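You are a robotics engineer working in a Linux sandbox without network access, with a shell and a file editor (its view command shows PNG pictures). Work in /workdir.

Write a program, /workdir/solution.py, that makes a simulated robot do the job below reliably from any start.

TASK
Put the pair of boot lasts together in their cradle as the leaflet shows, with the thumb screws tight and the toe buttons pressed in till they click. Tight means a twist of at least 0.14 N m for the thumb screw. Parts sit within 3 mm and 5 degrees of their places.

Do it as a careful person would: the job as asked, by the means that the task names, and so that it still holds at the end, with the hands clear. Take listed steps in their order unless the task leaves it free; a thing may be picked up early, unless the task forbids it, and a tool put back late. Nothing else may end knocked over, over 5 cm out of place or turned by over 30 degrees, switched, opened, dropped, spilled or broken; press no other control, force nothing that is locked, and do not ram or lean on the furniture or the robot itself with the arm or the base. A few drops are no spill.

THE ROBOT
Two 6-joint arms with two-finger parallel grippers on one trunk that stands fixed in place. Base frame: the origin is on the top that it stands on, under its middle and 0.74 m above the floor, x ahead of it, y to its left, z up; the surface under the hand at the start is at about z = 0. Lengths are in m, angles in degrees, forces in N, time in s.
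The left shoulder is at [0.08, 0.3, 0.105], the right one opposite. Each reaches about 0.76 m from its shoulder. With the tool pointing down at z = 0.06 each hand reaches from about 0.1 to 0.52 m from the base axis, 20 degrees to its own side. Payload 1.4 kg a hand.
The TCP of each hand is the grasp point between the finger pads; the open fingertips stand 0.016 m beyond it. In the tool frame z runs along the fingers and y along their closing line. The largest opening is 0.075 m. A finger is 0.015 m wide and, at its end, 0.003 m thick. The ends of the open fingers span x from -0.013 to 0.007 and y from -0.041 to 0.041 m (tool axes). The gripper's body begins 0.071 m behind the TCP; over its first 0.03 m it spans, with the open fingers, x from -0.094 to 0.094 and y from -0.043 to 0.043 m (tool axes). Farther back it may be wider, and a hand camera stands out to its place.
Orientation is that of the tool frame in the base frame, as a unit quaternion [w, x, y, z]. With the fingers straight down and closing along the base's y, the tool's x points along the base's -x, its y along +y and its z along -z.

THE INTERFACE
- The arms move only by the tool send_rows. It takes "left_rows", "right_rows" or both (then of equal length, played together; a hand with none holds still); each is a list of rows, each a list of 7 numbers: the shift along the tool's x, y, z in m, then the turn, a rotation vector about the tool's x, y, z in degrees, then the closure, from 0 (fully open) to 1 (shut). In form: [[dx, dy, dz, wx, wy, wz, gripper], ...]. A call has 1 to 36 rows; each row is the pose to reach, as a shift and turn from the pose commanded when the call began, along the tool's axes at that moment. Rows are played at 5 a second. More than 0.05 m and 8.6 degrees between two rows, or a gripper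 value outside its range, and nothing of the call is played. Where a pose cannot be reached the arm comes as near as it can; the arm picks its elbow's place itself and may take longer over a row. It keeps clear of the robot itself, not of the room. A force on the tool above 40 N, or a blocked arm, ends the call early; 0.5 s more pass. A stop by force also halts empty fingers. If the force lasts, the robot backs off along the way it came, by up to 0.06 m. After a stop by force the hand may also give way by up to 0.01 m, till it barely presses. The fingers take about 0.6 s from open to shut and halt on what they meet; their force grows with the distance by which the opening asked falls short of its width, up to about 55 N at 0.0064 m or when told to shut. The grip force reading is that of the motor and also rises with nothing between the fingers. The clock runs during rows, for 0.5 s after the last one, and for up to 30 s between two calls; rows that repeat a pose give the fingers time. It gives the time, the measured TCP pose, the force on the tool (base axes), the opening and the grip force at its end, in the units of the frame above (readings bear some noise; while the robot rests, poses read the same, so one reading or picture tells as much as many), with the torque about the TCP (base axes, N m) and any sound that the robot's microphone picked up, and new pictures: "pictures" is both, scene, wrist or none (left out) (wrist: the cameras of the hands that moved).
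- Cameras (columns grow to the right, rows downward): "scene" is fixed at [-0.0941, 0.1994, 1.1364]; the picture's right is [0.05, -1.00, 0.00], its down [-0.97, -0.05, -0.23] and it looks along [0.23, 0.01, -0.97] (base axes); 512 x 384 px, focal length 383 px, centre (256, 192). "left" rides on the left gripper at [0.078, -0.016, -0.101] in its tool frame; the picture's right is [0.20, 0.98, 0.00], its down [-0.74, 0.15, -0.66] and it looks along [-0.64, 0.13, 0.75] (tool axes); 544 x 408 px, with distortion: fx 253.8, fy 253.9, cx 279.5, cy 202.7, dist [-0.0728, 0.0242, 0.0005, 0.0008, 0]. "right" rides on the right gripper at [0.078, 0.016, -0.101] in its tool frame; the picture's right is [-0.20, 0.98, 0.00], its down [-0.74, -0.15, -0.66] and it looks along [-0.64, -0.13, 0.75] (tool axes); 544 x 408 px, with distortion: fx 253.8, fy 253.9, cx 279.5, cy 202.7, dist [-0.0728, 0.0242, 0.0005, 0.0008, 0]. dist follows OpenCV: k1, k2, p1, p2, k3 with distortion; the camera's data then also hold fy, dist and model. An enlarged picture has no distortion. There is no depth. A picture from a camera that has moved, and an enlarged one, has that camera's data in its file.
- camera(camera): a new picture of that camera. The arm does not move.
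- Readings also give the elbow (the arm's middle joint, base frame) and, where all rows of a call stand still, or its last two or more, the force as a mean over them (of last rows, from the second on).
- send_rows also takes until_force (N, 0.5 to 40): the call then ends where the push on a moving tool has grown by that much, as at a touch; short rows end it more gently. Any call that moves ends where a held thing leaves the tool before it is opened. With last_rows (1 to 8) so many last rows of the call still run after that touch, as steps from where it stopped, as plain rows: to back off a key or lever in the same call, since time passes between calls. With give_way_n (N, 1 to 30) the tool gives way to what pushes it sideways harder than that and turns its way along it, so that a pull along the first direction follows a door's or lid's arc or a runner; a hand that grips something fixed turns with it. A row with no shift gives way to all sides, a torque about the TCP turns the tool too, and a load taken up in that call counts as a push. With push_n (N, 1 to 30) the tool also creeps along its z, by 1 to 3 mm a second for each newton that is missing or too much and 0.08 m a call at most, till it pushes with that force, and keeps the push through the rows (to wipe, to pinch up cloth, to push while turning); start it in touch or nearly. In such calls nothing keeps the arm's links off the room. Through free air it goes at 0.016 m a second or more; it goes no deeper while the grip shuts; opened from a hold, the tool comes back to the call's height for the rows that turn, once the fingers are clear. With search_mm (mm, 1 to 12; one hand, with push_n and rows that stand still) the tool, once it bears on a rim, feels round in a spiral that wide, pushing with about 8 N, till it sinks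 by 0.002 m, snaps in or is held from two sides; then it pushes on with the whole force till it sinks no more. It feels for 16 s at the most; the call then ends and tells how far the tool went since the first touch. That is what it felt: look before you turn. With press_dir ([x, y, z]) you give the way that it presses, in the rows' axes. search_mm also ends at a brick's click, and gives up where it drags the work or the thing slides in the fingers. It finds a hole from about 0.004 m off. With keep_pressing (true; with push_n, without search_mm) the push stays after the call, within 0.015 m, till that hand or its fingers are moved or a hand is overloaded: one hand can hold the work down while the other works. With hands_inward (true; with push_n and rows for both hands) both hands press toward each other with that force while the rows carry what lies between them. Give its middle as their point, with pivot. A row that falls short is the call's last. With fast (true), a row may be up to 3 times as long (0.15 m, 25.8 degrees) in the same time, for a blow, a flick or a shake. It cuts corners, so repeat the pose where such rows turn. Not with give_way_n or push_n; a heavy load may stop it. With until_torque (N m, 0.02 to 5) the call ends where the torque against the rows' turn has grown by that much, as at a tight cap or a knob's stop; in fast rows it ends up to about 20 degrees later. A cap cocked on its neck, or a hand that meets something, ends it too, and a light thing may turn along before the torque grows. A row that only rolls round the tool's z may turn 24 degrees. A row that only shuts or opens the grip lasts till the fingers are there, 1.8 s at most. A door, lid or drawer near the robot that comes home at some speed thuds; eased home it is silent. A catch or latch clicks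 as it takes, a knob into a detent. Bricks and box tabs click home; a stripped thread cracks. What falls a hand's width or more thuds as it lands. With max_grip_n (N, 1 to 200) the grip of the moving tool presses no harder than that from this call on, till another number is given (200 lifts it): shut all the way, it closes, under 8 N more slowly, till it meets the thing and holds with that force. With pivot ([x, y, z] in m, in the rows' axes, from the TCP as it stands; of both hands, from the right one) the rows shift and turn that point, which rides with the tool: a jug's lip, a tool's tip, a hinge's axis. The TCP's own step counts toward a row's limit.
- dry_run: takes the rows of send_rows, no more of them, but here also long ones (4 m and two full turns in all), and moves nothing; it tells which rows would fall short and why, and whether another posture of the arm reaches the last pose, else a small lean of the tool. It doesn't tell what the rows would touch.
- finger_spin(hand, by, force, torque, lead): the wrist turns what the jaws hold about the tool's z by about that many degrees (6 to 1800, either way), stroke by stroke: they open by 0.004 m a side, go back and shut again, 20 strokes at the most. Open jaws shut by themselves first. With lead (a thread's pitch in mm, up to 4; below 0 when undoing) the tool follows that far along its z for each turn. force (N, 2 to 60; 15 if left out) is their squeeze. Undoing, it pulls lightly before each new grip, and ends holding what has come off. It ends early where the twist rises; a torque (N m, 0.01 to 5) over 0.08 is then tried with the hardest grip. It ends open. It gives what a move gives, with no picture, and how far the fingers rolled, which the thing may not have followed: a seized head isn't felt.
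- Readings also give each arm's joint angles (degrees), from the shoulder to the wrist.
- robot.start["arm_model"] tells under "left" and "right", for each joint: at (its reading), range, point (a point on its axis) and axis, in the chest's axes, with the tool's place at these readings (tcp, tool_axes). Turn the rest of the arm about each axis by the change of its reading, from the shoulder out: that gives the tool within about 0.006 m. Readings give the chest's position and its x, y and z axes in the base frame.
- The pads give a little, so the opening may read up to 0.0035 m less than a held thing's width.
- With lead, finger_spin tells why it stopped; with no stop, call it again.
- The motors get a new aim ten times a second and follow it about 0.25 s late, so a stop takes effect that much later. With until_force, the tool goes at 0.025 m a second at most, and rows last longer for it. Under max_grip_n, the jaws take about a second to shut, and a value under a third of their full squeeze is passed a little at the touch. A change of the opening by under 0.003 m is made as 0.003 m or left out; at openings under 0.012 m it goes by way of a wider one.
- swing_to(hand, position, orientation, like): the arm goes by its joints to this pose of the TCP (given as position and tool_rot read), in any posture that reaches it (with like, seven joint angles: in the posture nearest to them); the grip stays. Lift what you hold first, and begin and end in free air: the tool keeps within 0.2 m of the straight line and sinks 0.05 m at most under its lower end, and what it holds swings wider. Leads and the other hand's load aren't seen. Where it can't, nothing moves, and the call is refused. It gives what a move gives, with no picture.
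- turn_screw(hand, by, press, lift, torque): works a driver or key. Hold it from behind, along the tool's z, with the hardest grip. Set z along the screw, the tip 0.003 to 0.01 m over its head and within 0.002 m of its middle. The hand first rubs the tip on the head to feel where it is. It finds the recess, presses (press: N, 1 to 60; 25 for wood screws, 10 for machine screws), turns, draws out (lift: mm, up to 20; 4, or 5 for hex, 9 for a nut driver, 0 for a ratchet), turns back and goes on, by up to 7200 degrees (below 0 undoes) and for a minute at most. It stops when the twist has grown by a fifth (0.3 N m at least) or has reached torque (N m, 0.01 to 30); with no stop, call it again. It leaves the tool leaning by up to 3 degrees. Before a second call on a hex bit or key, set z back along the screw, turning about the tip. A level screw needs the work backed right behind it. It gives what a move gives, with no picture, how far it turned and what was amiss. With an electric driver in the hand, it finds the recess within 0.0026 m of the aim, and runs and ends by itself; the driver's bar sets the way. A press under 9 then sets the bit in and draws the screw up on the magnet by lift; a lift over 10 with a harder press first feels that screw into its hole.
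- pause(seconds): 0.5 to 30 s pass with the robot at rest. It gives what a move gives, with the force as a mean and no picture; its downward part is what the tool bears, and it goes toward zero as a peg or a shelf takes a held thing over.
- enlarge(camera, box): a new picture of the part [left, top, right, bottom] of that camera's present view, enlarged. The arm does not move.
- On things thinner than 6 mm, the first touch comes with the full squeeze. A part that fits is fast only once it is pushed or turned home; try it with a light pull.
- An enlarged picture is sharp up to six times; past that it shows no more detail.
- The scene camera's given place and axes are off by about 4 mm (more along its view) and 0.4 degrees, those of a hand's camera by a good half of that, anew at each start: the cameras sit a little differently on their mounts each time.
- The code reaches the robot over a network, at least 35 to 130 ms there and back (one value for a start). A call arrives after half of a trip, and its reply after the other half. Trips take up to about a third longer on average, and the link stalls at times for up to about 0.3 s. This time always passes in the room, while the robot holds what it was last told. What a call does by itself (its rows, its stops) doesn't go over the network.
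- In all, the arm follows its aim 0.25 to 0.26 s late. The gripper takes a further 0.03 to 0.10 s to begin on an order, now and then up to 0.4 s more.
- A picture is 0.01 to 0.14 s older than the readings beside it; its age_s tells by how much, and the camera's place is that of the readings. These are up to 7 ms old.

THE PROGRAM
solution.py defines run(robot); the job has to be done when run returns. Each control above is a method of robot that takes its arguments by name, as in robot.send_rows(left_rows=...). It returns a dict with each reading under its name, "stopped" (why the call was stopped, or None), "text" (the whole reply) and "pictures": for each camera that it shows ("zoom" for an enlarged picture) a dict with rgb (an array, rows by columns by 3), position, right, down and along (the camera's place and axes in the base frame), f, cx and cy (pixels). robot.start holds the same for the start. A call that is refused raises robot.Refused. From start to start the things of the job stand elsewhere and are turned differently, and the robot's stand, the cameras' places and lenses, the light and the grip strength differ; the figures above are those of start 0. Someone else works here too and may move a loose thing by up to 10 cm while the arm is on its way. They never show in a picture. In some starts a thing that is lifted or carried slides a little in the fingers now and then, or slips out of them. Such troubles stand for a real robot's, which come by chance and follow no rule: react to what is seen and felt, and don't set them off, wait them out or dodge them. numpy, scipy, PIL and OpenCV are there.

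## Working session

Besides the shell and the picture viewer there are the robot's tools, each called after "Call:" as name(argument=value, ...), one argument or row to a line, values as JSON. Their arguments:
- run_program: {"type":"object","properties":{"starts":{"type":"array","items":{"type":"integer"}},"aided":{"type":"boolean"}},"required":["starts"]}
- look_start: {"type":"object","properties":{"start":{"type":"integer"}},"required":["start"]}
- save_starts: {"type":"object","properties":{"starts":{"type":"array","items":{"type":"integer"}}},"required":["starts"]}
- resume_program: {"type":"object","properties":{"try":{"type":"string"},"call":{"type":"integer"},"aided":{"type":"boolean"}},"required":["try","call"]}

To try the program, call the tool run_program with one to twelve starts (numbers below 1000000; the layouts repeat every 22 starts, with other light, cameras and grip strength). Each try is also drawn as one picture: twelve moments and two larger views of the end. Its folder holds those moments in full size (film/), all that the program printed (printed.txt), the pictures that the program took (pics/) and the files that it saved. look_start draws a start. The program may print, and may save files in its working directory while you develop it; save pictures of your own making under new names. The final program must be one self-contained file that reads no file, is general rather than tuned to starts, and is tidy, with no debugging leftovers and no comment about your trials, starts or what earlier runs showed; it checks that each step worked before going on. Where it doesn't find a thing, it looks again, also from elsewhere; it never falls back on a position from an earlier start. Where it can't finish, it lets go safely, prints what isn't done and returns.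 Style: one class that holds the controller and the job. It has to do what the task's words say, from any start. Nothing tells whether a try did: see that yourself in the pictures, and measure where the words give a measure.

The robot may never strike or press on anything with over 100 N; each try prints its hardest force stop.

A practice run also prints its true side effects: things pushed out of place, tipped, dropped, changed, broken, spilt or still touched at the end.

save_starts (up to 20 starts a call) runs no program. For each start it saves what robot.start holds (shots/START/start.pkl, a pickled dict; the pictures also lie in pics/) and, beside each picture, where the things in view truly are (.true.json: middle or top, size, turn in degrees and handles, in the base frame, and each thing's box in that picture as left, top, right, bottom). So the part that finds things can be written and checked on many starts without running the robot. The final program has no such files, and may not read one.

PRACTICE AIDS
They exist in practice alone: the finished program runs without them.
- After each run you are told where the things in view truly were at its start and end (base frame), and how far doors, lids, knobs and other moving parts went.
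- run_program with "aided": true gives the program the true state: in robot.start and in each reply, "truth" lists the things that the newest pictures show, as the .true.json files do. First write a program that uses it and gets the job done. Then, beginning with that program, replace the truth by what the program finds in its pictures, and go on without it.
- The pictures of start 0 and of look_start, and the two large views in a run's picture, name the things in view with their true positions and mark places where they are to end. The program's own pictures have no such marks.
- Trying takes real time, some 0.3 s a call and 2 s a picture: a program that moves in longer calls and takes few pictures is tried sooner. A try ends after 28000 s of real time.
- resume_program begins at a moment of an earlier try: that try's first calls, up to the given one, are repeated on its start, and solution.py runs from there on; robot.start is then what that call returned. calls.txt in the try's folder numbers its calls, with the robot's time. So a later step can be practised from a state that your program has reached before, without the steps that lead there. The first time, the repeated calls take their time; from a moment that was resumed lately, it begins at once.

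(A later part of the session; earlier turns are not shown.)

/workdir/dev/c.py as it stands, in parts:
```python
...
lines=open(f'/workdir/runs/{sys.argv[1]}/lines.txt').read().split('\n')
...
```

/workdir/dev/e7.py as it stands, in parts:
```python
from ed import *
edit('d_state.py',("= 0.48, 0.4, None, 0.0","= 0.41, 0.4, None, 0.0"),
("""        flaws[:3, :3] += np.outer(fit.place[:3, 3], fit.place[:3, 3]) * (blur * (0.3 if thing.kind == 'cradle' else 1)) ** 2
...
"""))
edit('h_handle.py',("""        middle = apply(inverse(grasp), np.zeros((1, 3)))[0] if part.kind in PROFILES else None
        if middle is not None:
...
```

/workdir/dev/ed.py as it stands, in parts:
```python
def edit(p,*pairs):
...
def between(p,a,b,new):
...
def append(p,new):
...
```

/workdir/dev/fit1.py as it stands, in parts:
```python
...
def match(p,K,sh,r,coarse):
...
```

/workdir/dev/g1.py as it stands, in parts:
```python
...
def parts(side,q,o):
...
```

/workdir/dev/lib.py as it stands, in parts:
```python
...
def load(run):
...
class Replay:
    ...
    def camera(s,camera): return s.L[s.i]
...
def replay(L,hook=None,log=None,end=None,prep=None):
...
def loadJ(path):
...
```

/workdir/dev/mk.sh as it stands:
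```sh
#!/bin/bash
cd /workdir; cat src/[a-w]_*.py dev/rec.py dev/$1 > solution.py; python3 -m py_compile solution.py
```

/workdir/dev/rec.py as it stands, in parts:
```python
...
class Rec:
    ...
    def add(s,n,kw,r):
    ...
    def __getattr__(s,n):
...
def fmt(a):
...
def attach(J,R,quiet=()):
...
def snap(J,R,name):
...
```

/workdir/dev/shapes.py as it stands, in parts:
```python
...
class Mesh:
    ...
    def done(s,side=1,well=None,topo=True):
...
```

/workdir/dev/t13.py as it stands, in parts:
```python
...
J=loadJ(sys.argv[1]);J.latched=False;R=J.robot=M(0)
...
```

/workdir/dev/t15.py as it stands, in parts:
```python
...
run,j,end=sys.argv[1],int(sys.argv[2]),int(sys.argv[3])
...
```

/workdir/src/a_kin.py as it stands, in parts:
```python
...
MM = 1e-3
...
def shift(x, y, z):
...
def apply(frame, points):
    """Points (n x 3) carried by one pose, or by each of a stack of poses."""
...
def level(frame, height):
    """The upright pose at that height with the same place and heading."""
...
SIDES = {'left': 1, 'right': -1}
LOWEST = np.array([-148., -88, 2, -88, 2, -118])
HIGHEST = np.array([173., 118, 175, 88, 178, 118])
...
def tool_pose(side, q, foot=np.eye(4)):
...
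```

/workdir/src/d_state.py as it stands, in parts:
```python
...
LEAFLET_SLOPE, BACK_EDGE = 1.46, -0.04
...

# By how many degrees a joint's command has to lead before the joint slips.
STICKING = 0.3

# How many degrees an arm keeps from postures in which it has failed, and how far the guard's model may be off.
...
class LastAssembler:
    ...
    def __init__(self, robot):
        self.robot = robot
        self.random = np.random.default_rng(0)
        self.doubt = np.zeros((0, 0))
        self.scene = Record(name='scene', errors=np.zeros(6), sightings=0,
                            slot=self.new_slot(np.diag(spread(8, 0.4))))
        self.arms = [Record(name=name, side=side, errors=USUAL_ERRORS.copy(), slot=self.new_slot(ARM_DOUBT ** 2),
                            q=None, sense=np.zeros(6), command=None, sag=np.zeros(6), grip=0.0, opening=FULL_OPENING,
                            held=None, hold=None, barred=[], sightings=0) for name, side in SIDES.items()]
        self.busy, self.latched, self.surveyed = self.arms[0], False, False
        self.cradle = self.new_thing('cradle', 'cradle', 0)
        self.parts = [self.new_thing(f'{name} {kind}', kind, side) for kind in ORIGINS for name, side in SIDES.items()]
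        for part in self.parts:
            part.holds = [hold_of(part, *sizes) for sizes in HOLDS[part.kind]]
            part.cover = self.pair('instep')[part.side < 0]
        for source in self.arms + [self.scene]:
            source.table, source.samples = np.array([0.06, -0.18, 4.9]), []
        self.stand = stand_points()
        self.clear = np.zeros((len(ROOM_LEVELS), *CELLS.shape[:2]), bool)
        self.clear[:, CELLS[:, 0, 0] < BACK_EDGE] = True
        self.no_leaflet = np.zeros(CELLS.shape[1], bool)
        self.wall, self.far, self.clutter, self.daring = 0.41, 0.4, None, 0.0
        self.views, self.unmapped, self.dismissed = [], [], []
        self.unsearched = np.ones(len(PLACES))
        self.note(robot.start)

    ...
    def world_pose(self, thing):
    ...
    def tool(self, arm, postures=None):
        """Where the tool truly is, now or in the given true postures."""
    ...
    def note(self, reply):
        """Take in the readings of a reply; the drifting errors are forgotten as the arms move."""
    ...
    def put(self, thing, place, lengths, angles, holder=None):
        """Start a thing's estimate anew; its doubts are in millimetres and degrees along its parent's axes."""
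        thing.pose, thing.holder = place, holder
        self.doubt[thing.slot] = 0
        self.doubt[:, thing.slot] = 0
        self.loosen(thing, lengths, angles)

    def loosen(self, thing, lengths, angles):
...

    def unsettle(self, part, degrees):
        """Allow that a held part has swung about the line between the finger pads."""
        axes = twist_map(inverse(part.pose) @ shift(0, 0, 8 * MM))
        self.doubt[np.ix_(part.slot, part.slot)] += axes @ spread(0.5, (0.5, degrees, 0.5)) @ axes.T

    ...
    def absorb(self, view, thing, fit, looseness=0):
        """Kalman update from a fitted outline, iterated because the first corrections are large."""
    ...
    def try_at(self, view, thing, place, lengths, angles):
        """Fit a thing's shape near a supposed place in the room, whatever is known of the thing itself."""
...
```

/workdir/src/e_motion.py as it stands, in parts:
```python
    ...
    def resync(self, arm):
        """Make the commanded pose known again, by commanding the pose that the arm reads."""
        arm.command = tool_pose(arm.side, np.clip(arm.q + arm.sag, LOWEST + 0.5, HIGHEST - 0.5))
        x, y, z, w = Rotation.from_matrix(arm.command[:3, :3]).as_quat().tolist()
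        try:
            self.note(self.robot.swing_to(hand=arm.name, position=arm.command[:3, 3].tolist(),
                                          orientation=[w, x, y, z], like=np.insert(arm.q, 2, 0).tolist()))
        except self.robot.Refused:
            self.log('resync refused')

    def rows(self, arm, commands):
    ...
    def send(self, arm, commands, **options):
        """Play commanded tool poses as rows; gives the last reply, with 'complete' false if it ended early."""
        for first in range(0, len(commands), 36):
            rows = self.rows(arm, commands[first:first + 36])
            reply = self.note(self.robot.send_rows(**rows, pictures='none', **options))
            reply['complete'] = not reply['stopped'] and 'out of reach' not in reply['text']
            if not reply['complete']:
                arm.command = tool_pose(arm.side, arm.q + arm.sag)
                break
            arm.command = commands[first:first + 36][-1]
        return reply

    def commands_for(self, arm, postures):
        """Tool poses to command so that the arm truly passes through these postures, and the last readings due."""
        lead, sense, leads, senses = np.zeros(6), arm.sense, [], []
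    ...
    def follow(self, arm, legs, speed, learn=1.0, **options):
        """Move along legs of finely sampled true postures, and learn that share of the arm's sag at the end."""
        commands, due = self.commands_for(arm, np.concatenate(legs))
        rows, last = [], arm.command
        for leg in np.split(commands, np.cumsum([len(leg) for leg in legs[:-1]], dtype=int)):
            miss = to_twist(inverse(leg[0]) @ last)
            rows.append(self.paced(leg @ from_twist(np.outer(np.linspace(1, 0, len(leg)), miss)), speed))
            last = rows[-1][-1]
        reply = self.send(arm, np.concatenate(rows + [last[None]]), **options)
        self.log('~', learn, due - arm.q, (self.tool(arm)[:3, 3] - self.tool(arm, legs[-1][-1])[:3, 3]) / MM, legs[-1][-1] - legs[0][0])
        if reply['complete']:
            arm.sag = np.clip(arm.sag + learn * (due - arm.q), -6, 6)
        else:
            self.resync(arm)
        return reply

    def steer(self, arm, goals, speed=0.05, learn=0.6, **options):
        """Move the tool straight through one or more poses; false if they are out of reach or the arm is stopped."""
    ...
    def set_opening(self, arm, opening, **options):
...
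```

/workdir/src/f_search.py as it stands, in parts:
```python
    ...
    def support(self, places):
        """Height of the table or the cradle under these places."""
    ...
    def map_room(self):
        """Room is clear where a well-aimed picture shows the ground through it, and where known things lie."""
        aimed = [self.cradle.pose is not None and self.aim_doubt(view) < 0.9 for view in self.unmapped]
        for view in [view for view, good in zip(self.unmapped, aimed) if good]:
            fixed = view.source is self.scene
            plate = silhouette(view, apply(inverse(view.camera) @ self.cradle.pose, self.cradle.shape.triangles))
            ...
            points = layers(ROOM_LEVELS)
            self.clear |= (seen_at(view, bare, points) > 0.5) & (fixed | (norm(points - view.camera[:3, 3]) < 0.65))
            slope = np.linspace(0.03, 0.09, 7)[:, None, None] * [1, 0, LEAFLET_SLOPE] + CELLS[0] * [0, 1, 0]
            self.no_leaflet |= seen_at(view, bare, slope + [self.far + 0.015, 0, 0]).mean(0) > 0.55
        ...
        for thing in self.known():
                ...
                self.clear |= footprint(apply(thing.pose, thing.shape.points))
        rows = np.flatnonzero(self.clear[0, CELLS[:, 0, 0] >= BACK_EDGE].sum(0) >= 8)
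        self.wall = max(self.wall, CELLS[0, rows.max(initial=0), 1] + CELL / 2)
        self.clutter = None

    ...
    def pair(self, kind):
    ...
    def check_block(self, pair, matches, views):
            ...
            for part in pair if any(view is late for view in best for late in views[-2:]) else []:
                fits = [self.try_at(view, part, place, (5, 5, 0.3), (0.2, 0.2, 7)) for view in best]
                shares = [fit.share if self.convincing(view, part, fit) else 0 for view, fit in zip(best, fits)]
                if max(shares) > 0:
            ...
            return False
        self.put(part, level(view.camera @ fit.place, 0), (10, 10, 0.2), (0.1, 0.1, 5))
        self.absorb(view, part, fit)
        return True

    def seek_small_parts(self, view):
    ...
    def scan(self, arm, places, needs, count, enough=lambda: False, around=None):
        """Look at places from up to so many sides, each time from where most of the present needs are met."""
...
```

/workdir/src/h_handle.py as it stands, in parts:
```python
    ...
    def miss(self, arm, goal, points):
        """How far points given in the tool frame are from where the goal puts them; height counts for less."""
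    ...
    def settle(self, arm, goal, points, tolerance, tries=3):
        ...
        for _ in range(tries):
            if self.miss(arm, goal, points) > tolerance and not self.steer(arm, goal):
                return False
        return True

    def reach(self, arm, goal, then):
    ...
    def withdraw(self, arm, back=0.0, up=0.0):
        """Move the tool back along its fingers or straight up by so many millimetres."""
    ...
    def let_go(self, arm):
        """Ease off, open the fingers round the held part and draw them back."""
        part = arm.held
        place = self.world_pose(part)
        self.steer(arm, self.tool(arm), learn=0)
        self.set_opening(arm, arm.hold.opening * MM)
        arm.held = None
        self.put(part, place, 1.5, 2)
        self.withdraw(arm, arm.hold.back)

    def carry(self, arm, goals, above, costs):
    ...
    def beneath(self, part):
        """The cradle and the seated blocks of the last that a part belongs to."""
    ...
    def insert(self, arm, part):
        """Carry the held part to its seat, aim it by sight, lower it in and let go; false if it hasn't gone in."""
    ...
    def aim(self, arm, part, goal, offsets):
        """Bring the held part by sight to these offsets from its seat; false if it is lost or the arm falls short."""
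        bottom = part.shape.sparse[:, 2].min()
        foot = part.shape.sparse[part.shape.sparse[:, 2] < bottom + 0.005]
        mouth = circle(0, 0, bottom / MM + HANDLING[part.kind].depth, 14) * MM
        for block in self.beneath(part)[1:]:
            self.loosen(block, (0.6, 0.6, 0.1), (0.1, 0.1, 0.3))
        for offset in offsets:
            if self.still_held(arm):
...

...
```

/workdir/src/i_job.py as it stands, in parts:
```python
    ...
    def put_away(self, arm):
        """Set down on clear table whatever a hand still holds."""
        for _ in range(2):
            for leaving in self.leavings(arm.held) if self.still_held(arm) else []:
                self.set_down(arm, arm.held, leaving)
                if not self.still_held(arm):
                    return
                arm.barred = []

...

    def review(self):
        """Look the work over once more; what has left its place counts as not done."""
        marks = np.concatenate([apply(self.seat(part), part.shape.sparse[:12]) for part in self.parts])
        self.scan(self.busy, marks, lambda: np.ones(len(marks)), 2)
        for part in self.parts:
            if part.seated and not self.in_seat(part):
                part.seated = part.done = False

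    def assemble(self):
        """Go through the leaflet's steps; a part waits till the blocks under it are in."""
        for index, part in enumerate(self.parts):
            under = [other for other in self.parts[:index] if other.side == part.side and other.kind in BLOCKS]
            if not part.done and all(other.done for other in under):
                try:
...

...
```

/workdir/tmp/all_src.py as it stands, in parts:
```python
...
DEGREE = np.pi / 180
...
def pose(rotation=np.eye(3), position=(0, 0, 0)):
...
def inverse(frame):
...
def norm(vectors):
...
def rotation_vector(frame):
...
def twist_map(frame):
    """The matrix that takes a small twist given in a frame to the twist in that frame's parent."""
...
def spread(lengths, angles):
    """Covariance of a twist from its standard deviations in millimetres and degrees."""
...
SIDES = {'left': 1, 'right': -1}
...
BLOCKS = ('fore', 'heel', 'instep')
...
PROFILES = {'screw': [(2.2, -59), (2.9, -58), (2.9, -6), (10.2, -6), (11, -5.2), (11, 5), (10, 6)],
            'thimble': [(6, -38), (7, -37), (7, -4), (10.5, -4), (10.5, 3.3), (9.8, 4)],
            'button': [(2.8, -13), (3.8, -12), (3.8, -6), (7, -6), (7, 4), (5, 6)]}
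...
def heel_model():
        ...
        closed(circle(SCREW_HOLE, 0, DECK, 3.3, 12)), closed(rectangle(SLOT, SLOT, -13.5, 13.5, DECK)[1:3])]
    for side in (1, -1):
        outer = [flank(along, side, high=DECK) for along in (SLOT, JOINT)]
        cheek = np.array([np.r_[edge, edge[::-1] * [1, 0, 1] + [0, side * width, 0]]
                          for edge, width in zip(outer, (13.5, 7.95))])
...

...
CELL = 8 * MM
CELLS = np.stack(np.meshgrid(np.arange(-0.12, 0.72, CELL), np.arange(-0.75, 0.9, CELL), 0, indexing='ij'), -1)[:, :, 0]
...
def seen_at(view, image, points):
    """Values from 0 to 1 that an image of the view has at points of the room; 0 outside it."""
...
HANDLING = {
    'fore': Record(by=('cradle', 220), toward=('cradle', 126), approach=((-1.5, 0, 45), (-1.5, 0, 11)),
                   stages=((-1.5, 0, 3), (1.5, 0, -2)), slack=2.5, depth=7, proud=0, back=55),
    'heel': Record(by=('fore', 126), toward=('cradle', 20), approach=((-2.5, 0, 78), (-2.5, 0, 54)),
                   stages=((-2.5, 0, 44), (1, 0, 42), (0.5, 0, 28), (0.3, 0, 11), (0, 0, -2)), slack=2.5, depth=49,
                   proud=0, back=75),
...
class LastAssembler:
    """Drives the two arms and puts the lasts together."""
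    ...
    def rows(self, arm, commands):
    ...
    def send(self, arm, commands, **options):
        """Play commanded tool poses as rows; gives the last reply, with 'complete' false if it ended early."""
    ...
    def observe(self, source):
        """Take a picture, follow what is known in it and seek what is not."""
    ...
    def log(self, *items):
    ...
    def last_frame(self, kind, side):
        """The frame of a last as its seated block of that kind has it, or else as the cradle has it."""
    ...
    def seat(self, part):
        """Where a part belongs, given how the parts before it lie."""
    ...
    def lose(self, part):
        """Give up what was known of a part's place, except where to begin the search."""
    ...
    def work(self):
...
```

```bash
cd /workdir/dev; export OMP_NUM_THREADS=1; python3 c.py 030_start18 932 1000 | cut -c1-170 | grep -v 'every row'; python3 tr.py 030_start18 930 1000 'blue t|black'; python3 - <<'E'
import re,glob,numpy as np,pickle
for r in glob.glob('/workdir/runs/030_*'):
    for l in open(r+'/lines.txt'):
        m=re.match(r'(\d+) ~ (\S+) \[(.*?)\] \[(.*?)\] \[(.*?)\]',l)
        if m and m[2]=='0.85' and np.abs(np.array(m[3].split(),float)).max()>3.5:print(r[-7:],l[:130].strip())
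E
```

```text
   > 932 seated? left button [0.62 0.16 -0.30 -0.10 0.14 -0.02]
   > 932 snap left button t 1292
   > 932 DONE left button
   > 932 move right button (left 9.1 90 24 0)
934 send_ l n18 d[  1.1 414.5  50.6] q[-61.5  36.9  66.7  56.5  88.  -12.1] p[282.1 717.   76.8] F[-1 -2  0] o0.0 stopped in row 18 (left hand): the arm was blocked (fore
935 swing l n1 d[0 0 0] q[-61.5  36.8  67.   56.4  88.  -12.1] p[281.9 716.   75.5] F[ 0 -2 -1] o0.0  
936 send_ l n6 d[ -2.6 -48.7 -23.9] q[-55.8  32.8  69.3  57.3  88.1 -11.3] p[315.3 681.7  94. ] F[ 0  1 -1] o0.0  
   > 936 move right button (left 9.6 90 24 0)
938 send_ l n5 d[19.  73.2 39.6] q[-65.   30.9  82.2  40.   86.  -12.5] p[262.9 729.5  56.5] F[1 3 1] o0.0  
939 send_ l n3 d[0. 0. 0.] q[-64.5  31.   82.   41.   85.5 -12.8] p[266.3 724.3  56.2] F[ 1 -2  1] o23.8  
942 send_ l n6 d[-2.4  4.1 28.4] q[-64.5  31.7  80.6  42.6  85.6 -11.8] p[266.1 723.6  56.1] F[ -4 -17   7] o23.5  
945 send_ l n6 d[-1.   6.1 36.2] q[-64.   32.5  78.2  47.7  86.2 -11.1] p[264.3 713.1  57.9] F[2 1 0] o24.0 stopped in row 6 (left hand): the force on the tool passed its
946 swing l n1 d[0 0 0] q[-64.1  33.3  77.6  46.7  86.3 -11. ] p[266.1 719.1  55.6] F[-3 -8  1] o23.8  
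947 send_ l n6 d[ -4.7   6.4 -44.4] q[-65.3  30.1  76.1  50.3  86.2 -11.4] p[254.2 717.8  84.7] F[ 0 -1 -1] o24.0  
   > 947 move right button (left 10.5 90 24 0)
949 send_ l n4 d[ 4.1  7.1 45.6] q[-66.4  26.2  95.5  24.   84.9 -12.5] p[256.1 734.7  41.8] F[1 1 0] o24.0  
953 send_ l n5 d[ -5.7 -14.8  19.7] q[-65.   28.3  94.2  23.3  84.4 -11.9] p[270.9 735.4  33.6] F[-4 -4  1] o24.0  
956 send_ l n5 d[-0.4  2.  22.3] q[-64.7  29.8  91.6  26.9  84.9 -11.9] p[271.  732.6  30.4] F[ -6 -16   7] o23.5  
957 send_ l n4 d[ 4.   6.1 13.6] q[-64.7  30.3  91.7  28.3  84.6 -11.7] p[269.1 725.7  24.1] F[0 0 0] o24.0 stopped in row 3 (left hand): the force on the tool passed its
958 swing l n1 d[0 0 0] q[-64.8  30.9  91.6  26.7  84.5 -11.8] p[271.2 731.3  21.8] F[-4 -9  4] o23.8  
959 send_ l n6 d[ -4.2   5.7 -42.8] q[-65.9  19.3 107.8  10.6  83.5 -12.9] p[260.4 724.1  47.3] F[ 0  0 -1] o24.0  
   > 959 move right button (left 11.3 90 24 0)
961 send_ l n2 d[10.1  1.1 12.2] q[-67.1  20.8 108.1   8.9  81.6 -12.3] p[257.8 728.1  38. ] F[0 1 0] o24.0  
964 send_ l n7 d[-38.8  -0.8 -35.2] q[-66.5  18.1 101.3  18.5  82.1 -12.1] p[261.2 729.4  81.6] F[ 0 -1  0] o24.0  
967 send_ l n7 d[36.7 -0.4 39. ] q[-66.6  21.7 107.2   8.7  82.1 -12.2] p[261.5 731.4  37.4] F[ 1  0 -1] o24.0  
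968 send_ l n4 d[-3.5 -7.9 13.7] q[-65.6  24.9 104.3   9.2  81.7 -12.8] p[273.7 736.8  28. ] F[-1 -1  0] o24.0  
971 send_ l n5 d[-0.6  4.7 20. ] q[-65.5  28.3 102.7   7.1  82.3 -12.3] p[278.3 747.9  15.1] F[-1 -2  0] o24.0  
972 send_ l n2 d[3.8 0.4 0.6] q[-65.8  28.4 102.6   7.3  82.1 -12.4] p[276.3 748.2  14. ] F[-2 -9  4] o24.0  
973 send_ l n2 d[ 0.5 -1.   1.3] q[-65.6  28.7 102.3   7.8  82.  -12.4] p[277.1 746.6  12.3] F[-3 -4  3] o24.0  
974 send_ l n3 d[0. 0. 0.] q[-65.6  29.3 101.5   8.1  82.  -12.4] p[278.5 748.8  11.6] F[ 0 -1  1] o14.3  
   > 974 closed right button 0.0143 [0.0005 0.0007 0.0008 -0.0021 -0.0025 0.0019]
975 send_ l n6 d[-32.8   1.3 -33.3] q[-65.5  23.9 102.8   7.6  81.8 -12.3] p[280.9 750.   50.1] F[-1  0  0] o14.3  
   > 977 in hand [-1.7 0.9 0.3 -0.6 -0.3 0.1]
979 send_ l n12 d[  25.7 -159.5  -47.4] q[-41.7  33.2  76.   58.  108.5  43.1] p[370.9 609.6  59.9] F[-1  0  0] o14.0  
982 send_ l n7 d[15.4 -2.6 37.1] q[-41.5  34.5  83.6  48.5 108.9  43.5] p[371.8 609.9  18.4] F[0 0 0] o14.0  
983 send_ l n2 d[-2.   2.3  0.5] q[-41.7  34.2  84.6  47.5 108.9  42.9] p[370.1 610.7  16.1] F[1 1 1] o14.0  
984 send_ l n2 d[-0.1 -0.1  0.8] q[-41.8  34.3  84.5  47.5 108.9  42.9] p[370.  610.8  16. ] F[ 0  0 -1] o14.0  
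985 send_ l n3 d[0. 0. 0.] q[-41.8  34.3  84.2  47.9 108.9  43. ] p[369.7 611.   17.2] F[0 0 1] o24.0  
986 send_ l n6 d[ -0.1   0.3 -49.7] q[-39.8  29.9  81.3  55.9 109.3  44.9] p[370.4 592.   59.2] F[0 0 0] o24.0  
   > 989 right button None [0.39 0.61 0.01] 0.65 1
   > 989 move right button (left 8.8 90 24 0)
991 send_ l n5 d[-9.2  6.1  5.4] q[-43.9  36.1  69.8  64.1  98.8  27.7] p[367.3 602.3  63.8] F[-1  0  0] o24.0  
994 send_ l n6 d[ 1.2 -1.4 29. ] q[-44.   37.9  72.9  59.3  99.1  27.1] p[369.1 607.   38.1] F[-1  0  0] o24.0  
997 send_ l n5 d[-0.3 -1.9 19.8] q[-44.1  39.8  74.3  56.1  99.   27. ] p[371.5 610.2  17.7] F[-1 -1  0] o24.0  
998 send_ l n3 d[-3.8  0.1 -4.2] q[-44.5  39.9  74.   55.9  98.5  26.3] p[371.1 613.3  18.3] F[-1  0  0] o24.0  
999 send_ l n3 d[ 5.3 -1.2 -0.4] q[-44.1  39.9  74.3  56.4  99.2  26.5] p[369.4 609.7  17.3] F[0 1 1] o24.0  
1000 send_ l n3 d[0. 0. 0.] q[-44.1  39.8  74.5  56.1  99.1  26.5] p[369.9 610.   17.1] F[1 0 0] o12.4  
   > 1000 closed right button 0.0124 [-0.0015 -0.0019 0.0014 -0.0000 -0.0045 -0.0097]
930 enlarg btb [210, -48, 10] y-117 t0; btb [301, -135, 10] y-97 t0
940 camera btb [272, 757, 7] y-128 t90
959 send_r btb [272, 758, 7] y138 t90
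974 send_r btb [274, 760, 8] y120 t91
975 send_r btb [277, 761, 47] y175 t87
979 send_r btb [369, 618, 53] y101 t111
982 send_r btb [371, 618, 12] y102 t111
983 send_r btb [370, 618, 9] y102 t110
985 send_r btb [370, 616, 7] y164 t90
1000 send_r btb [368, 616, 9] y165 t90
start18 557 ~ 0.85 [-1.0 -14.8 28.1 -17.3 -2.9 -0.4] [11.2 7.1 -5.9] [5.4 -21.4 14.2 -10.1 6.6 87.4]
start18 572 ~ 0.85 [41.0 -60.4 55.9 3.5 -16.1 -91.4] [142.3 396.5 -71.7] [41.9 -55.0 47.8 10.8 -16.6 -98.4]
start18 578 ~ 0.85 [1.2 -30.1 56.8 -15.0 5.9 0.8] [56.0 -8.7 75.1] [45.6 -49.5 50.4 19.3 -3.8 -92.6]
start18 583 ~ 0.85 [-7.3 10.9 55.1 -7.9 19.3 -75.0] [4.5 -172.3 363.4] [-16.8 29.3 55.8 -2.2 25.1 -112.2]
start18 587 ~ 0.85 [-4.1 20.0 41.5 9.4 19.7 -59.2] [26.5 -109.3 381.9] [-7.0 33.6 36.7 19.0 24.1 -74.4]
start18 591 ~ 0.85 [1.6 6.3 -6.8 6.1 4.0 1.2] [-3.6 -0.1 24.6] [-27.7 24.2 45.2 10.8 -8.4 83.8]
start18 722 ~ 0.85 [-5.9 -12.1 -6.0 -14.9 4.7 -32.8] [44.6 -65.5 -122.3] [-6.0 -12.1 -7.4 -10.8 7.2 -57.6]
start18 1095 ~ 0.85 [-2.1 2.6 4.5 -0.5 -11.7 3.8] [3.1 4.6 20.5] [-10.2 13.3 12.9 2.7 -56.4 18.3]
start18 1295 ~ 0.85 [-25.3 -9.4 18.2 -2.4 -26.4 42.8] [143.6 -68.3 -45.5] [-26.0 -10.1 18.8 -1.3 -28.7 48.0]
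start18 1299 ~ 0.85 [-22.5 -8.0 9.5 0.5 -4.8 -16.3] [172.0 -53.0 -11.3] [-23.5 -9.6 12.0 0.1 -5.4 -19.5]
start18 1333 ~ 0.85 [-10.8 0.6 3.9 -4.0 -3.4 20.7] [57.8 -22.7 14.6] [-68.0 -15.8 17.2 9.5 -52.6 133.2]
start18 1384 ~ 0.85 [-0.6 -1.8 3.9 -1.4 0.6 -0.7] [-3.8 9.8 6.4] [130.3 -6.6 13.3 13.4 -0.2 7.4]
_start6 304 ~ 0.85 [63.3 -10.5 23.7 -1.1 51.7 -12.3] [-58.2 237.8 -73.7] [86.7 -19.0 27.3 -0.4 80.1 -16.8]
_start6 349 ~ 0.85 [73.3 -3.9 11.4 -0.0 37.8 -125.6] [-139.8 206.8 -105.7] [100.4 -6.7 12.4 -1.1 53.2 -169.8]
```

```bash
cd /workdir/dev; export OMP_NUM_THREADS=1; python3 - <<'E'
import glob,pickle,numpy as np,os
np.set_printoptions(precision=0,suppress=True,linewidth=170)
for r in sorted(glob.glob('/workdir/runs/0[123]*')):
    if not os.path.exists(r+'/log.pkl'):continue
    try:L,T=pickle.load(open(r+'/log.pkl','rb'))
    except Exception as e:continue
    picks=0;last=None;out=[]
    for i,e in enumerate(L):
        if e['call']!='send_rows':continue
        h='left' if 'left_rows' in e['kw'] else 'right';rows=np.array(e['kw'][h+'_rows'])
        if rows[-1,6]==1 and not rows[:,:6].round(6).any() and e[h+'_opening']>.003 and 'max_grip_n' not in e['kw'] and 'push_n' not in e['kw']:picks+=1;last=(i,e['time'],np.array(e[h+'_position']),e[h+'_opening'])
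        if 'left the tool' in (e['stopped'] or '') and last:
            p=np.array(e[h+'_position']);land=''
            for f in L[i:i+40]:
                c=[t for t in f.get('truth') or [] if np.linalg.norm(np.array(t['centre'])[:2]-p[:2])<.13 and 'tread' not in t['name']]
                if c:land=[(t['name'],np.array(t['centre'])*1000,t.get('tilt',0)) for t in c];break
            out.append('   call %d (+%d) pick#%d w%.0f from %s at %s %s %s'%(i,i-last[0],picks,last[3]*1000,last[2]*1000,p*1000,e['stopped'][11:18],str(land).replace('array','')[:170]))
    if picks>2 or out:print(r[14:],'picks',picks);out and print('\n'.join(out))
E
```

```text
014_start11 picks 4
   call 44 (+4) pick#1 w19 from [337. 238.  49.] at [346. 159. 142.] row 5 ( [('left forepart', ([252.,  80.,  31.]), 0), ('left heel part', ([417.,  86.,  49.]), 0), ('steel thimble', ([324., 236.,  14.]), 85), ('red toe button', ([374., 150.,   
   call 337 (+5) pick#4 w25 from [129. -82.  29.] at [248. -26. 167.] row 7 ( [('left forepart', ([160.,  42.,  45.]), 11)]
014_start6 picks 3
015_start6 picks 3
020_start6 picks 8
021_start1 picks 3
021_start17 picks 6
021_start2 picks 6
021_start9 picks 8
022_start18 picks 3
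022_start2 picks 3
022_start3 picks 5
023_start2 picks 4
023_start3 picks 6
025_start0 picks 27
   call 469 (+55) pick#12 w20 from [230. 492.  22.] at [372. 371. 124.] row 7 ( [('left heel part', ([405., 271.,  70.]), 47), ('left instep block', ([344., 288.,  88.]), 47), ('right forepart', ([277., 338.,  36.]), 0), ('right heel part', ([402., 3
025_start2 picks 9
025_start5 picks 12
025_start6 picks 10
   call 164 (+4) pick#3 w25 from [136. 607.  27.] at [276. 524.  80.] row 12  [('right forepart', ([245., 468.,  43.]), 0)]
   call 479 (+1) pick#6 w4 from [318. 747.  23.] at [318. 746.  70.] row 5 ( [('steel thimble', ([422., 752.,  21.]), 0), ('thumb screw', ([343., 745.,   8.]), 81)]
027_start0 picks 21
   call 460 (+5) pick#14 w20 from [210. 512.  22.] at [230. 480.  74.] row 6 ( [('thumb screw', ([231., 488.,  33.]), 180)]
027_start17 picks 9
027_start2 picks 15
027_start5 picks 26
   call 48 (+1) pick#1 w20 from [235. 181.  21.] at [236. 182.  68.] row 6 ( [('left heel part', ([354., 172.,  49.]), 0), ('steel thimble', ([249., 299.,  26.]), 0), ('thumb screw', ([215., 201.,  14.]), 95), ('red toe button', ([271., 261.,  12.
   call 562 (+1) pick#15 w20 from [379.  85.  45.] at [381.  88.  90.] row 6 ( [('steel thimble', ([451.,  24.,  21.]), 0), ('steel thimble', ([382.,  88.,  21.]), 0)]
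   call 611 (+1) pick#17 w19 from [448.  23.  47.] at [449.  25.  92.] row 6 ( [('steel thimble', ([452.,  28.,  21.]), 4)]
   call 868 (+5) pick#24 w13 from [214. 112.  22.] at [210. 118.  68.] row 22  [('red toe button', ([219., 148.,   7.]), 90)]
029_start11 picks 3
029_start4 picks 4
030_start18 picks 17
030_start2 picks 15
030_start5 picks 21
030_start6 picks 17
   call 304 (+5) pick#9 w20 from [259. 594.  22.] at [301. 552. 122.] row 6 ( [('right forepart', ([277., 438.,  36.]), 0), ('right instep block', ([340., 441.,  79.]), 0)]
   call 349 (+5) pick#11 w20 from [166. 577.  24.] at [221. 522.  90.] row 10  [('right forepart', ([277., 438.,  36.]), 0), ('thumb screw', ([209., 572.,   8.]), 81)]
```

```bash
cd /workdir/dev; cat ed.py; cat > e.py <<'E'
from ed import *
edit('a_kin.py',"LOWEST = np.array([-148., -88, 2, -88, 2, -118])","LOWEST = np.array([-148., -88, 20, -88, 2, -118])")
edit('d_state.py',"""        self.no_leaflet = np.zeros(CELLS.shape[1], bool)
""","""        self.no_leaflet, self.table_votes = np.zeros(CELLS.shape[1], bool), np.zeros(CELLS.shape[1])
""")
edit('d_state.py',"""# By how many degrees a joint's command has to lead before the joint slips.
STICKING = 0.3
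""","""# By how many degrees a joint's command has to lead before the joint slips, and the force that tells of a touch (N).
STICKING, TOUCH = 0.3, 12
""")
edit('f_search.py',"""            self.clear |= (seen_at(view, bare, points) > 0.5) & (fixed | (norm(points - view.camera[:3, 3]) < 0.65))
""","""            seen, distances = seen_at(view, bare, points) > 0.5, norm(points - view.camera[:3, 3])
            self.clear |= seen & (fixed | (distances < 0.65))
            votes = (3 * seen[0] - seen_at(view, view.open, points[0])) * view.camera[2, 3] / distances[0] ** 2
            self.table_votes += np.sum(votes * (fixed | (distances[0] < 0.65)) * (np.abs(CELLS[..., 0] - 0.22) < 0.24), 0)
""")
edit('f_search.py',"""        rows = np.flatnonzero(self.clear[0, CELLS[:, 0, 0] >= BACK_EDGE].sum(0) >= 8)
        self.wall = max(self.wall, CELLS[0, rows.max(initial=0), 1] + CELL / 2)
""","""        self.wall = CELLS[0, self.table_votes > 12, 1].max(initial=0.4) + CELL / 2
""")
edit('f_search.py',"""        \"\"\"Room is clear where a well-aimed picture shows the ground through it, and where known things lie.\"\"\"""",
"""        \"\"\"Room is clear where a well-aimed picture shows the ground through it, and where known things lie.

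        The wall on the left stands where the pictures, the steep ones above all, no longer show table.
        \"\"\"""")
edit('e_motion.py',"""        arm.command = tool_pose(arm.side, np.clip(arm.q + arm.sag, LOWEST + 0.5, HIGHEST - 0.5))
""","""        q = np.clip(arm.q + arm.sag, LOWEST + 0.5, HIGHEST - 0.5)
        arm.command = tool_pose(arm.side, q)
""")
edit('e_motion.py',"like=np.insert(arm.q, 2, 0).tolist()","like=np.insert(q, 2, 0).tolist()")
edit('e_motion.py',"""            self.log('resync refused')
""","""            arm.command = tool_pose(arm.side, arm.q)
            self.log('resync refused')
""")
edit('e_motion.py',"""            if not reply['complete']:
                arm.command = tool_pose(arm.side, arm.q + arm.sag)
                break
            arm.command = commands[first:first + 36][-1]
""","""            arm.command = commands[first:first + 36][-1]
            if not reply['complete']:
                self.resync(arm)
                break
""")
edit('e_motion.py',"""        \"\"\"Move along legs of finely sampled true postures, and learn that share of the arm's sag at the end.\"\"\"""",
"""        \"\"\"Move along legs of finely sampled true postures, and learn that share of the arm's sag at the end.

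        A move that is to learn goes through free air; if it ends in a touch, the arm eases off.
        \"\"\"""")
edit('e_motion.py',"""        if reply['complete']:
            arm.sag = np.clip(arm.sag + learn * (due - arm.q), -6, 6)
        else:
            self.resync(arm)
        return reply
""","""        if reply['complete'] and learn and norm(reply[f'{arm.name}_wrist_force']) > TOUCH:
            self.log('touch', reply[f'{arm.name}_wrist_force'])
            reply['complete'] = False
            self.resync(arm)
        elif reply['complete']:
            arm.sag = np.clip(arm.sag + learn * np.clip(due - arm.q, -2.5, 2.5), -3, 3)
        return reply
""")
edit('h_handle.py',"""            if self.miss(arm, goal, points) > tolerance and not self.steer(arm, goal):
                return False
        return True
""","""            if self.miss(arm, goal, points) > tolerance and not self.steer(arm, goal):
                return False
        return self.miss(arm, goal, points) < 5 * MM
""")
edit('h_handle.py',"""        \"\"\"Ease off, open the fingers round the held part and draw them back.\"\"\"
        part = arm.held
        place = self.world_pose(part)
        self.steer(arm, self.tool(arm), learn=0)
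        self.set_opening(arm, arm.hold.opening * MM)
        arm.held = None
        self.put(part, place, 1.5, 2)
        self.withdraw(arm, arm.hold.back)
""","""        \"\"\"Ease off, open the fingers round the held part and draw them back; if a rim hems them in, rise first.\"\"\"
        part, shut = arm.held, arm.opening
        place = self.world_pose(part)
        self.steer(arm, self.tool(arm), learn=0)
        self.set_opening(arm, arm.hold.opening * MM)
        for _ in range(4):
            if arm.opening < min(shut + 5 * MM, (arm.hold.opening - 2) * MM):
                self.log('hemmed', arm.opening)
                self.set_opening(arm, 0.0)
                self.steer(arm, shift(0, 0, 2 * MM) @ self.tool(arm), learn=0)
                self.set_opening(arm, arm.hold.opening * MM)
        arm.held = None
        self.put(part, place, 1.5, 2)
        self.withdraw(arm, arm.hold.back, 6 * (part.kind in PROFILES))
""")
edit('h_handle.py',"""        bottom = part.shape.sparse[:, 2].min()
""","""        handling, bottom = HANDLING[part.kind], part.shape.sparse[:, 2].min()
""")
edit('h_handle.py',"""bottom / MM + HANDLING[part.kind].depth, 14) * MM
        for block in self.beneath(part)[1:]:
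            self.loosen(block, (0.6, 0.6, 0.1), (0.1, 0.1, 0.3))
""","""bottom / MM + handling.depth, 14) * MM
        for block in self.beneath(part)[1:]:
            if block.kind in (handling.by[0], handling.toward[0]):
                self.loosen(block, (0.6, 0.6, 0.1), (0.1, 0.1, 0.3))
""")
edit('f_search.py',"""                fits = [self.try_at(view, part, place, (5, 5, 0.3), (0.2, 0.2, 7)) for view in best]
""","""                fits = [self.try_block(view, part, place) for view in best]
""")
edit('f_search.py',"""        self.put(part, level(view.camera @ fit.place, 0), (10, 10, 0.2), (0.1, 0.1, 5))
        self.absorb(view, part, fit)
        return True
""","""        if fit.flat:
            self.put(part, level(view.camera @ fit.place, 0), (10, 10, 0.2), (0.1, 0.1, 5))
        else:
            self.put(part, view.camera @ fit.place, (10, 10, 5), 5)
        self.absorb(view, part, fit)
        return True

    def try_block(self, view, part, place):
        \"\"\"Fit a block that stands flat on the table, or else one that has fallen on something.\"\"\"
        floor = self.support(apply(place, part.shape.sparse))
        fit = self.try_at(view, part, place, (5, 5, 0.3), (0.2, 0.2, 7)) if floor.mean() < MM else None
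        if fit:
            fit.flat = True
        dropped = any(other.pose is None and other.last_seen is not None for other in self.pair(part.kind))
        for slack in (1, 1, 2, 2) if dropped else ():
            if fit is None or fit.share < 0.7:
                start = shift(0, 0, floor.mean() + 3 * MM * slack) @ place
                start = start if fit is None or fit.share < 0.45 else view.camera @ fit.place
                other = self.try_at(view, part, start, np.multiply((5, 5, 4), slack), 6 * slack)
                if other and (fit is None or other.share > fit.share + 0.08 * fit.flat):
                    fit, other.flat = other, False
        return fit
""")
edit('f_search.py',"""                self.loosen""","""                self.loosen""") if 0 else None
between('i_job.py',"    def review(self):","    def assemble(self):",'''    def review(self):
        """Look the work over once more; what has left its place counts as not done."""
        seated = [part for part in self.parts if part.seated]
        for part in seated:
            self.loosen(part, (5, 2, 1) if part.kind == 'fore' else 0.5, 0.5)
        marks = np.concatenate([apply(self.seat(part), part.shape.sparse[:12]) for part in self.parts])
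        self.scan(self.busy, marks, lambda: np.ones(len(marks)), 3)
        for part in seated:
            self.log('review', part.name, part.seated and (part.pose - self.seat(part))[:3, 3] / MM)
            if part.seated and norm((part.pose - self.seat(part))[:3, 3]) > 6 * MM:
                part.seated = part.done = False

''')
edit('i_job.py',"""            for _ in range(2):
                if not all(part.done for part in self.parts):
                    self.assemble()
                    self.review()
""","""            for _ in range(2):
                self.assemble()
            self.review()
""")
E
python3 e.py; cat t15.py | head -30
```

```text
def edit(p,*pairs):
    p='/workdir/src/'+p if '/' not in p else p
    s=open(p).read()
    for a,b in pairs:
        assert s.count(a)==1,(p,s.count(a),a)
        s=s.replace(a,b)
    open(p,'w').write(s)
def between(p,a,b,new):
    p='/workdir/src/'+p if '/' not in p else p
    s=open(p).read();i=s.index(a);j=s.index(b,i) if b else len(s);open(p,'w').write(s[:i]+new+s[j:])
def append(p,new):
    open('/workdir/src/'+p,'a').write(new)
"t15.py run J to : replay pictures from a snapshot (static things only)"
from lib import *
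exec(open('rec.py').read().split('def fmt')[1].split('def attach')[0].join(['def fmt','']))
run,j,end=sys.argv[1],int(sys.argv[2]),int(sys.argv[3])
L,T=load(run);J=loadJ(f'{run}/J_{j}.pkl');R=Replay(L);J.robot=R
J.log=lambda *a:print('  ',R.i,*map(fmt,a))
J.seek_blocks=lambda:None;J.seek_small_parts=lambda v:None;J.tick_off=lambda v:None;J.map_room=lambda:None
for p in J.parts:
    if not p.seated:p.pose=None
ims=[];show_=eval(sys.argv[4]) if len(sys.argv)>4 else []
fits=[]
def absorb(view,thing,fit,*a):fits.append(fit);LastAssembler.absorb(J,view,thing,fit,*a)
J.absorb=absorb
for i in range(j+1,end+1):
    e=L[i];R.i=i
    if 'left_opening' in e:J.note(e)
    elif e['call']=='camera':
        fits.clear();t=time.time()
        v=J.observe({'scene':J.scene,'left':J.arms[0],'right':J.arms[1]}[e['kw']['camera']])
        if v.seen:print(i,e['kw']['camera'][0],[n[0]+n.split()[-1][0] for n in v.seen],[round(float(f.share),2) for f in fits],'%.1fs'%(time.time()-t),fmt(J.tool(v.source)[:3,3]*1000) if v.source is not J.scene else '')
        if i in show_:ims.append(show(v,fits[1:] or fits,1.2))
if ims:montage(ims,'/workdir/tmp/m.png',2,1,[str(i) for i in show_])Traceback (most recent call last):
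  File "/workdir/dev/e.py", line 2, in <module>
    edit('a_kin.py',"LOWEST = np.array([-148., -88, 2, -88, 2, -118])","LOWEST = np.array([-148., -88, 20, -88, 2, -118])")
    ~~~~^^^^^^^^^^^^^^^^^^^^^^^^^^^^^^^^^^^^^^^^^^^^^^^^^^^^^^^^^^^^^^^^^^^^^^^^^^^^^^^^^^^^^^^^^^^^^^^^^^^^^^^^^^^^^^^^^^^
  File "/workdir/dev/ed.py", line 4, in edit
    for a,b in pairs:
        ^^^
ValueError: too many values to unpack (expected 2)
```

```bash
cd /workdir/dev; sed -i "s/^def edit(p,\*pairs):/def edit(p,*pairs):\n    if isinstance(pairs[0],str):pairs=[pairs]/" ed.py; python3 e.py && cat > e.py <<'E'
from ed import *
edit('d_state.py','''    def unsettle(self, part, degrees):''','''    def loosen_last(self, side, lengths, angles):
        """Allow that all that is seated of a last has shifted together."""
        effect = np.zeros((len(self.doubt), 6))
        for part in self.parts:
            if part.seated and part.side == side:
                effect[part.slot] = twist_map(inverse(part.pose) @ self.last_frame('instep', side) @ shift(0.13, 0, 0))
        self.doubt += effect @ spread(lengths, angles) @ effect.T

    def unsettle(self, part, degrees):''')
edit('h_handle.py',"""        for block in self.beneath(part)[1:]:
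            if block.kind in (handling.by[0], handling.toward[0]):
                self.loosen(block, (0.6, 0.6, 0.1), (0.1, 0.1, 0.3))
""","""        self.loosen_last(part.side, (0.6, 0.6, 0.1), (0.1, 0.1, 0.3))
        for block in self.beneath(part)[1:]:
            if block.kind in (handling.by[0], handling.toward[0]):
                self.loosen(block, (0.3, 0.3, 0.05), (0.05, 0.05, 0.2))
""")
edit('i_job.py',"""        for part in seated:
            self.loosen(part, (5, 2, 1) if part.kind == 'fore' else 0.5, 0.5)
""","""        for side in (1, -1):
            self.loosen_last(side, (8, 3, 2), 1)
""")
E
python3 e.py; export OMP_NUM_THREADS=1 OPENBLAS_NUM_THREADS=1; cat > t20.py <<'E'
"replay review-like views with loosened lasts"
from lib import *
exec(open('rec.py').read().split('def fmt')[1].split('def attach')[0].join(['def fmt','']))
for run,j,end in eval(sys.argv[1]):
    L,T=load(run);J=loadJ(f'{run}/J_{j}.pkl');R=Replay(L);J.robot=R
    J.log=lambda *a:print('  ',R.i,*map(fmt,a))
    J.seek_blocks=lambda:None;J.seek_small_parts=lambda v:None;J.tick_off=lambda v:None;J.map_room=lambda:None
    for s in (1,-1):J.loosen_last(s,(8,3,2),1)
    for i in range(j+1,min(end+1,len(L))):
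        e=L[i];R.i=i
        if 'left_opening' in e:J.note(e)
        elif e['call']=='camera':
            v=J.observe({'scene':J.scene,'left':J.arms[0],'right':J.arms[1]}[e['kw']['camera']])
            print(run,i,len(v.seen),[fmt((p.pose-J.seat(p))[:3,3]/MM) for p in J.parts[:4] if p.seated])
    del L
E
python3 t20.py '[("030_start18",1069,1085),("030_start5",995,1001),("030_start2",805,820),("030_start6",760,770)]'
```

```text
   1072 reg 8 0.463 1.06e+03 [9.7 -38.1 -12.5 -3.0 -3.6 -1.2]
030_start18 1072 8 ['[23.2 -5.0 0.6]', '[-7.5 1.0 1.6]', '[0.09 -0.77 0.27]', '[0.35 0.24 -0.38]']
   1077 reg 8 0.444 51.6 [-7.0 7.0 3.0 0.7 2.2 0.2]
030_start18 1077 7 ['[23.7 -5.0 0.0]', '[-7.4 2.7 2.1]', '[-0.37 -0.70 0.97]', '[0.56 -0.00 -0.45]']
   1080 reg 4 0.613 109 [-3.1 15.0 -3.8 1.3 0.7 -0.3]
030_start18 1080 5 ['[23.6 -4.1 -0.6]', '[-7.1 3.9 0.5]', '[-0.36 -0.23 1.16]', '[0.60 0.31 -0.08]']
030_start18 1083 0 ['[23.6 -4.1 -0.6]', '[-7.1 3.9 0.5]', '[-0.36 -0.23 1.16]', '[0.60 0.31 -0.08]']
030_start5 998 8 ['[-2.9 -2.8 -1.6]', '[0.85 1.21 -0.05]', '[5.0 -0.8 3.4]', '[-0.71 -0.33 0.78]']
030_start5 1001 8 ['[-2.9 -3.7 -3.5]', '[0.79 1.13 0.57]', '[4.6 -1.0 3.9]', '[-0.65 -0.15 0.65]']
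030_start2 808 7 ['[-3.1 -1.6 -0.8]', '[0.6 0.6 2.3]', '[-0.8 -5.0 -0.2]', '[-0.53 0.06 -0.24]']
   811 reg 8 0.509 8.66 [-0.2 0.0 -2.5 0.3 0.2 -0.0]
030_start2 811 10 ['[-1.7 -0.9 0.1]', '[-0.63 -0.64 0.12]', '[-0.7 -3.7 0.3]', '[-0.0282 -0.0187 0.0269]']
030_start6 763 9 ['[1.07 -0.38 -0.04]', '[0.2 2.4 1.4]', '[0.27 -0.83 -0.22]', '[-0.14 -0.38 0.18]']
030_start6 766 9 ['[0.72 0.55 0.69]', '[0.2 2.4 1.2]', '[0.11 -0.43 -0.23]', '[-0.18 -0.48 0.20]']
```

```bash
cd /workdir/dev; export OMP_NUM_THREADS=1 OPENBLAS_NUM_THREADS=1; cat > e.py <<'E'
from ed import *
between('i_job.py',"    def review(self):","    def assemble(self):",'''    def review(self):
        """Look the work over once more: a last that has left its pocket counts as not done."""
        for side in SIDES.values():
            self.loosen_last(side, (8, 3, 2), 1)
        marks = np.concatenate([apply(self.seat(part), part.shape.sparse[:12]) for part in self.parts])
        self.scan(self.busy, marks, lambda: np.ones(len(marks)), 3)
        for fore in self.pair('fore'):
            self.log('review', fore.name, fore.seated and (fore.pose - self.seat(fore))[:3, 3] / MM)
            if fore.seated and norm((fore.pose - self.seat(fore))[:3, 3]) > 6 * MM:
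                fore.seated = fore.done = False

''')
E
python3 e.py; ls ../runs/025_start6/*.pkl; cat t13.py | head -40; cat > t21.py <<'E'
"t21.py run J slipcall end part : replay the search for a dropped block"
from lib import *
exec(open('rec.py').read().split('def fmt')[1].split('def attach')[0].join(['def fmt','']))
run,j,slip,end,k=sys.argv[1],*map(int,sys.argv[2:6])
L,T=load(run);J=loadJ(f'{run}/J_{j}.pkl');R=Replay(L);J.robot=R;p=J.parts[k]
J.log=lambda *a:print('  ',R.i,*map(fmt,a))
J.seek_small_parts=lambda v:None;J.tick_off=lambda v:None;J.map_room=lambda:None
J.lose(p)
for i in range(j+1,end+1):
    e=L[i];R.i=i
    if 'left_opening' in e:J.note(e)
    elif e['call']=='camera' and i>slip:
        t=time.time();v=J.observe({'scene':J.scene,'left':J.arms[0],'right':J.arms[1]}[e['kw']['camera']])
        print(i,'%.1fs'%(time.time()-t),p.pose is not None and (fmt(apply(p.pose,(p.shape.points.min(0)+p.shape.points.max(0))[None]/2)[0]*1000),fmt(rotation_vector(level(p.pose,0)@inverse(p.pose))/DEGREE),fmt(J.cradle.pose[:3,3]*1000)),[(t['centre'],t.get('tilt')) for t in e.get('truth') or [] if t['name'].startswith(p.name)])
        if p.pose is not None:
            R.n=getattr(R,'n',0)+1
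            if R.n>1:break
E

```

```text
../runs/025_start6/J_152.pkl
../runs/025_start6/J_400.pkl
../runs/025_start6/J_435.pkl
../runs/025_start6/J_466.pkl
../runs/025_start6/J_566.pkl
../runs/025_start6/J_603.pkl
../runs/025_start6/J_618.pkl
../runs/025_start6/J_624.pkl
../runs/025_start6/log.pkl
from mock import *
class M(Mock):
    k=0
    def dry_run(s,**kw):
        r=np.array(list(kw.values())[0]);assert len(r)<=36;return {'text':'every row is in reach'}
    def send_rows(s,**kw):
        r=Mock.send_rows(s,**kw);s.n+=1
        for h in SIDES:
            if h+'_rows' in kw and kw[h+'_rows'][-1][6]==1:r[h+'_opening']=s.st[h+'_opening']=.02
        if 'until_torque' in kw:
            s.k+=1
            if s.k>4:r['stopped']='torque'
        if 'push_n' in kw:r['heard']='snap'
        return r
J=loadJ(sys.argv[1]);J.latched=False;R=J.robot=M(0)
for a in J.arms:
    R.T[a.name]=a.command;a.barred=[]
exec(open('rec.py').read().split('def fmt')[1].split('def attach')[0].join(['def fmt','']))
J.log=lambda *a:a[0]!='~' and print(R.n,R.rows,*map(fmt,a))
J.inspect=lambda *a,**k:True
J.lean_of=lambda v,b:J.seat(b);J.photograph=lambda a:None
for i in eval(sys.argv[2]):
    t=time.time();J.complete(J.parts[i]);print(J.parts[i].name,J.parts[i].done,time.time()-t)
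```

```bash
cd /workdir/dev; export OMP_NUM_THREADS=1 OPENBLAS_NUM_THREADS=1; sed -i "s/    for a in J.arms:a.__dict__.setdefault('barred',\[\])\n    return J//" lib.py; python3 t21.py 025_start6 152 164 200 1; sed -i 's/^J=loadJ(sys.argv\[1\]);/J=loadJ(sys.argv[1]);J.wall=.79;/' t13.py; python3 t13.py 030_start6/J_656.pkl '[10]' | tail -12 | cut -c1-140; python3 - <<'E'
from lib import *
# wall estimate by replaying the survey
for run,end in (('030_start18',68),('030_start2',44)):
    L,T=load(run);out=[]
    J=replay(L,lambda J,v,e:out.append(round(J.wall-J.cradle.pose[1,3],3) if J.cradle.pose is not None else None),end=end,prep=lambda J:setattr(J,'seek_small_parts',lambda v:None))
    print(run,np.array(out,float));del L
E
```

```text
   168 fore ((r 0.79) (l 0.48) (l 0.45))
168 1.5s ('[244.3 470.0 42.6]', '[0.33 0.27 -0.00]', '[333.7 381.7 -0.0]') [([0.245, 0.468, 0.043], 0)]
172 0.1s ('[245.0 469.4 42.1]', '[0.29 0.17 -0.00]', '[334.0 381.2 -0.0]') [([0.245, 0.468, 0.043], 0)]
40 193 move left button (left 4.8 None 24 0)
44 208 closed left button 0.02 [-0.0008 0.0002 -0.0006 -0.0002 0.0020 0.0004]
45 214 in hand [-0.77 -0.00 -0.63 0.00 0.12 0.02]
46 243 aim left button True 15.9 
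49 255 aim left button True 2.4 
52 264 aim left button True 3.4 
56 278 stage (0 0 -1.5) [-0.4 -0.9 -1.2 0.4 -0.8 150.8]
59 289 seated? left button [0.0000 0.0000 0.0000 0.0000 0.0000 0.0000]
59 289 over left button left 0.211
66 342 pushed 14 snap [249.3 319.9 68.7] (-0.3 -0.5 0.6)
67 348 seated? left button [0.0000 0.0000 0.0000 0.0000 0.0000 0.0000]
left button True 13.08275580406189
030_start18 [0.044 0.046 0.045 0.413 0.413 0.412 0.412 0.412 0.412 0.412 0.412 0.412 0.412 0.412 0.412 0.413 0.414]
030_start2 [0.217 0.217 0.395 0.397 0.397 0.396 0.412 0.412 0.412 0.412 0.412]
```

```bash
cd /workdir/dev; export OMP_NUM_THREADS=1 OPENBLAS_NUM_THREADS=1; cat > x11.py <<'E'
def go(R):
    J=LastAssembler(R);attach(J,R);R.limit=2400
    rng=np.random.default_rng(int(abs(R.start['left_position'][0]*1e4+R.start['right_position'][2]*1e6)))
    complete=J.complete;send=R.__getattr__('send_rows');tried=set()
    def c(p):complete(p);snap(J,R,p.name)
    J.complete=c
    def rows(**kw):
        h='left' if 'left_rows' in kw else 'right';arm=J.arms[h=='right'];r=kw[h+'_rows']
        if arm.held and len(r)>=9 and arm.held.name not in tried:
            tried.add(arm.held.name)
            if rng.random()<(.33 if arm.held.kind in BLOCKS else .14):
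                k=rng.integers(3,min(len(r)-2,14));g=1-arm.hold.opening/75
                send(**{**kw,h+'_rows':r[:k]+[x[:6]+[g] for x in r[k:k+2]]})
                e=dict(send(**{**kw,h+'_rows':[[0,0,0,0,0,0,1]]*3}));J.log('DROP',arm.held.name,k,len(r))
                e['stopped']='the held thing left the tool';return e
        return send(**kw)
    R.send_rows=rows
    J.work()
E
./mk.sh x11.py
```

```text
(no output)
```

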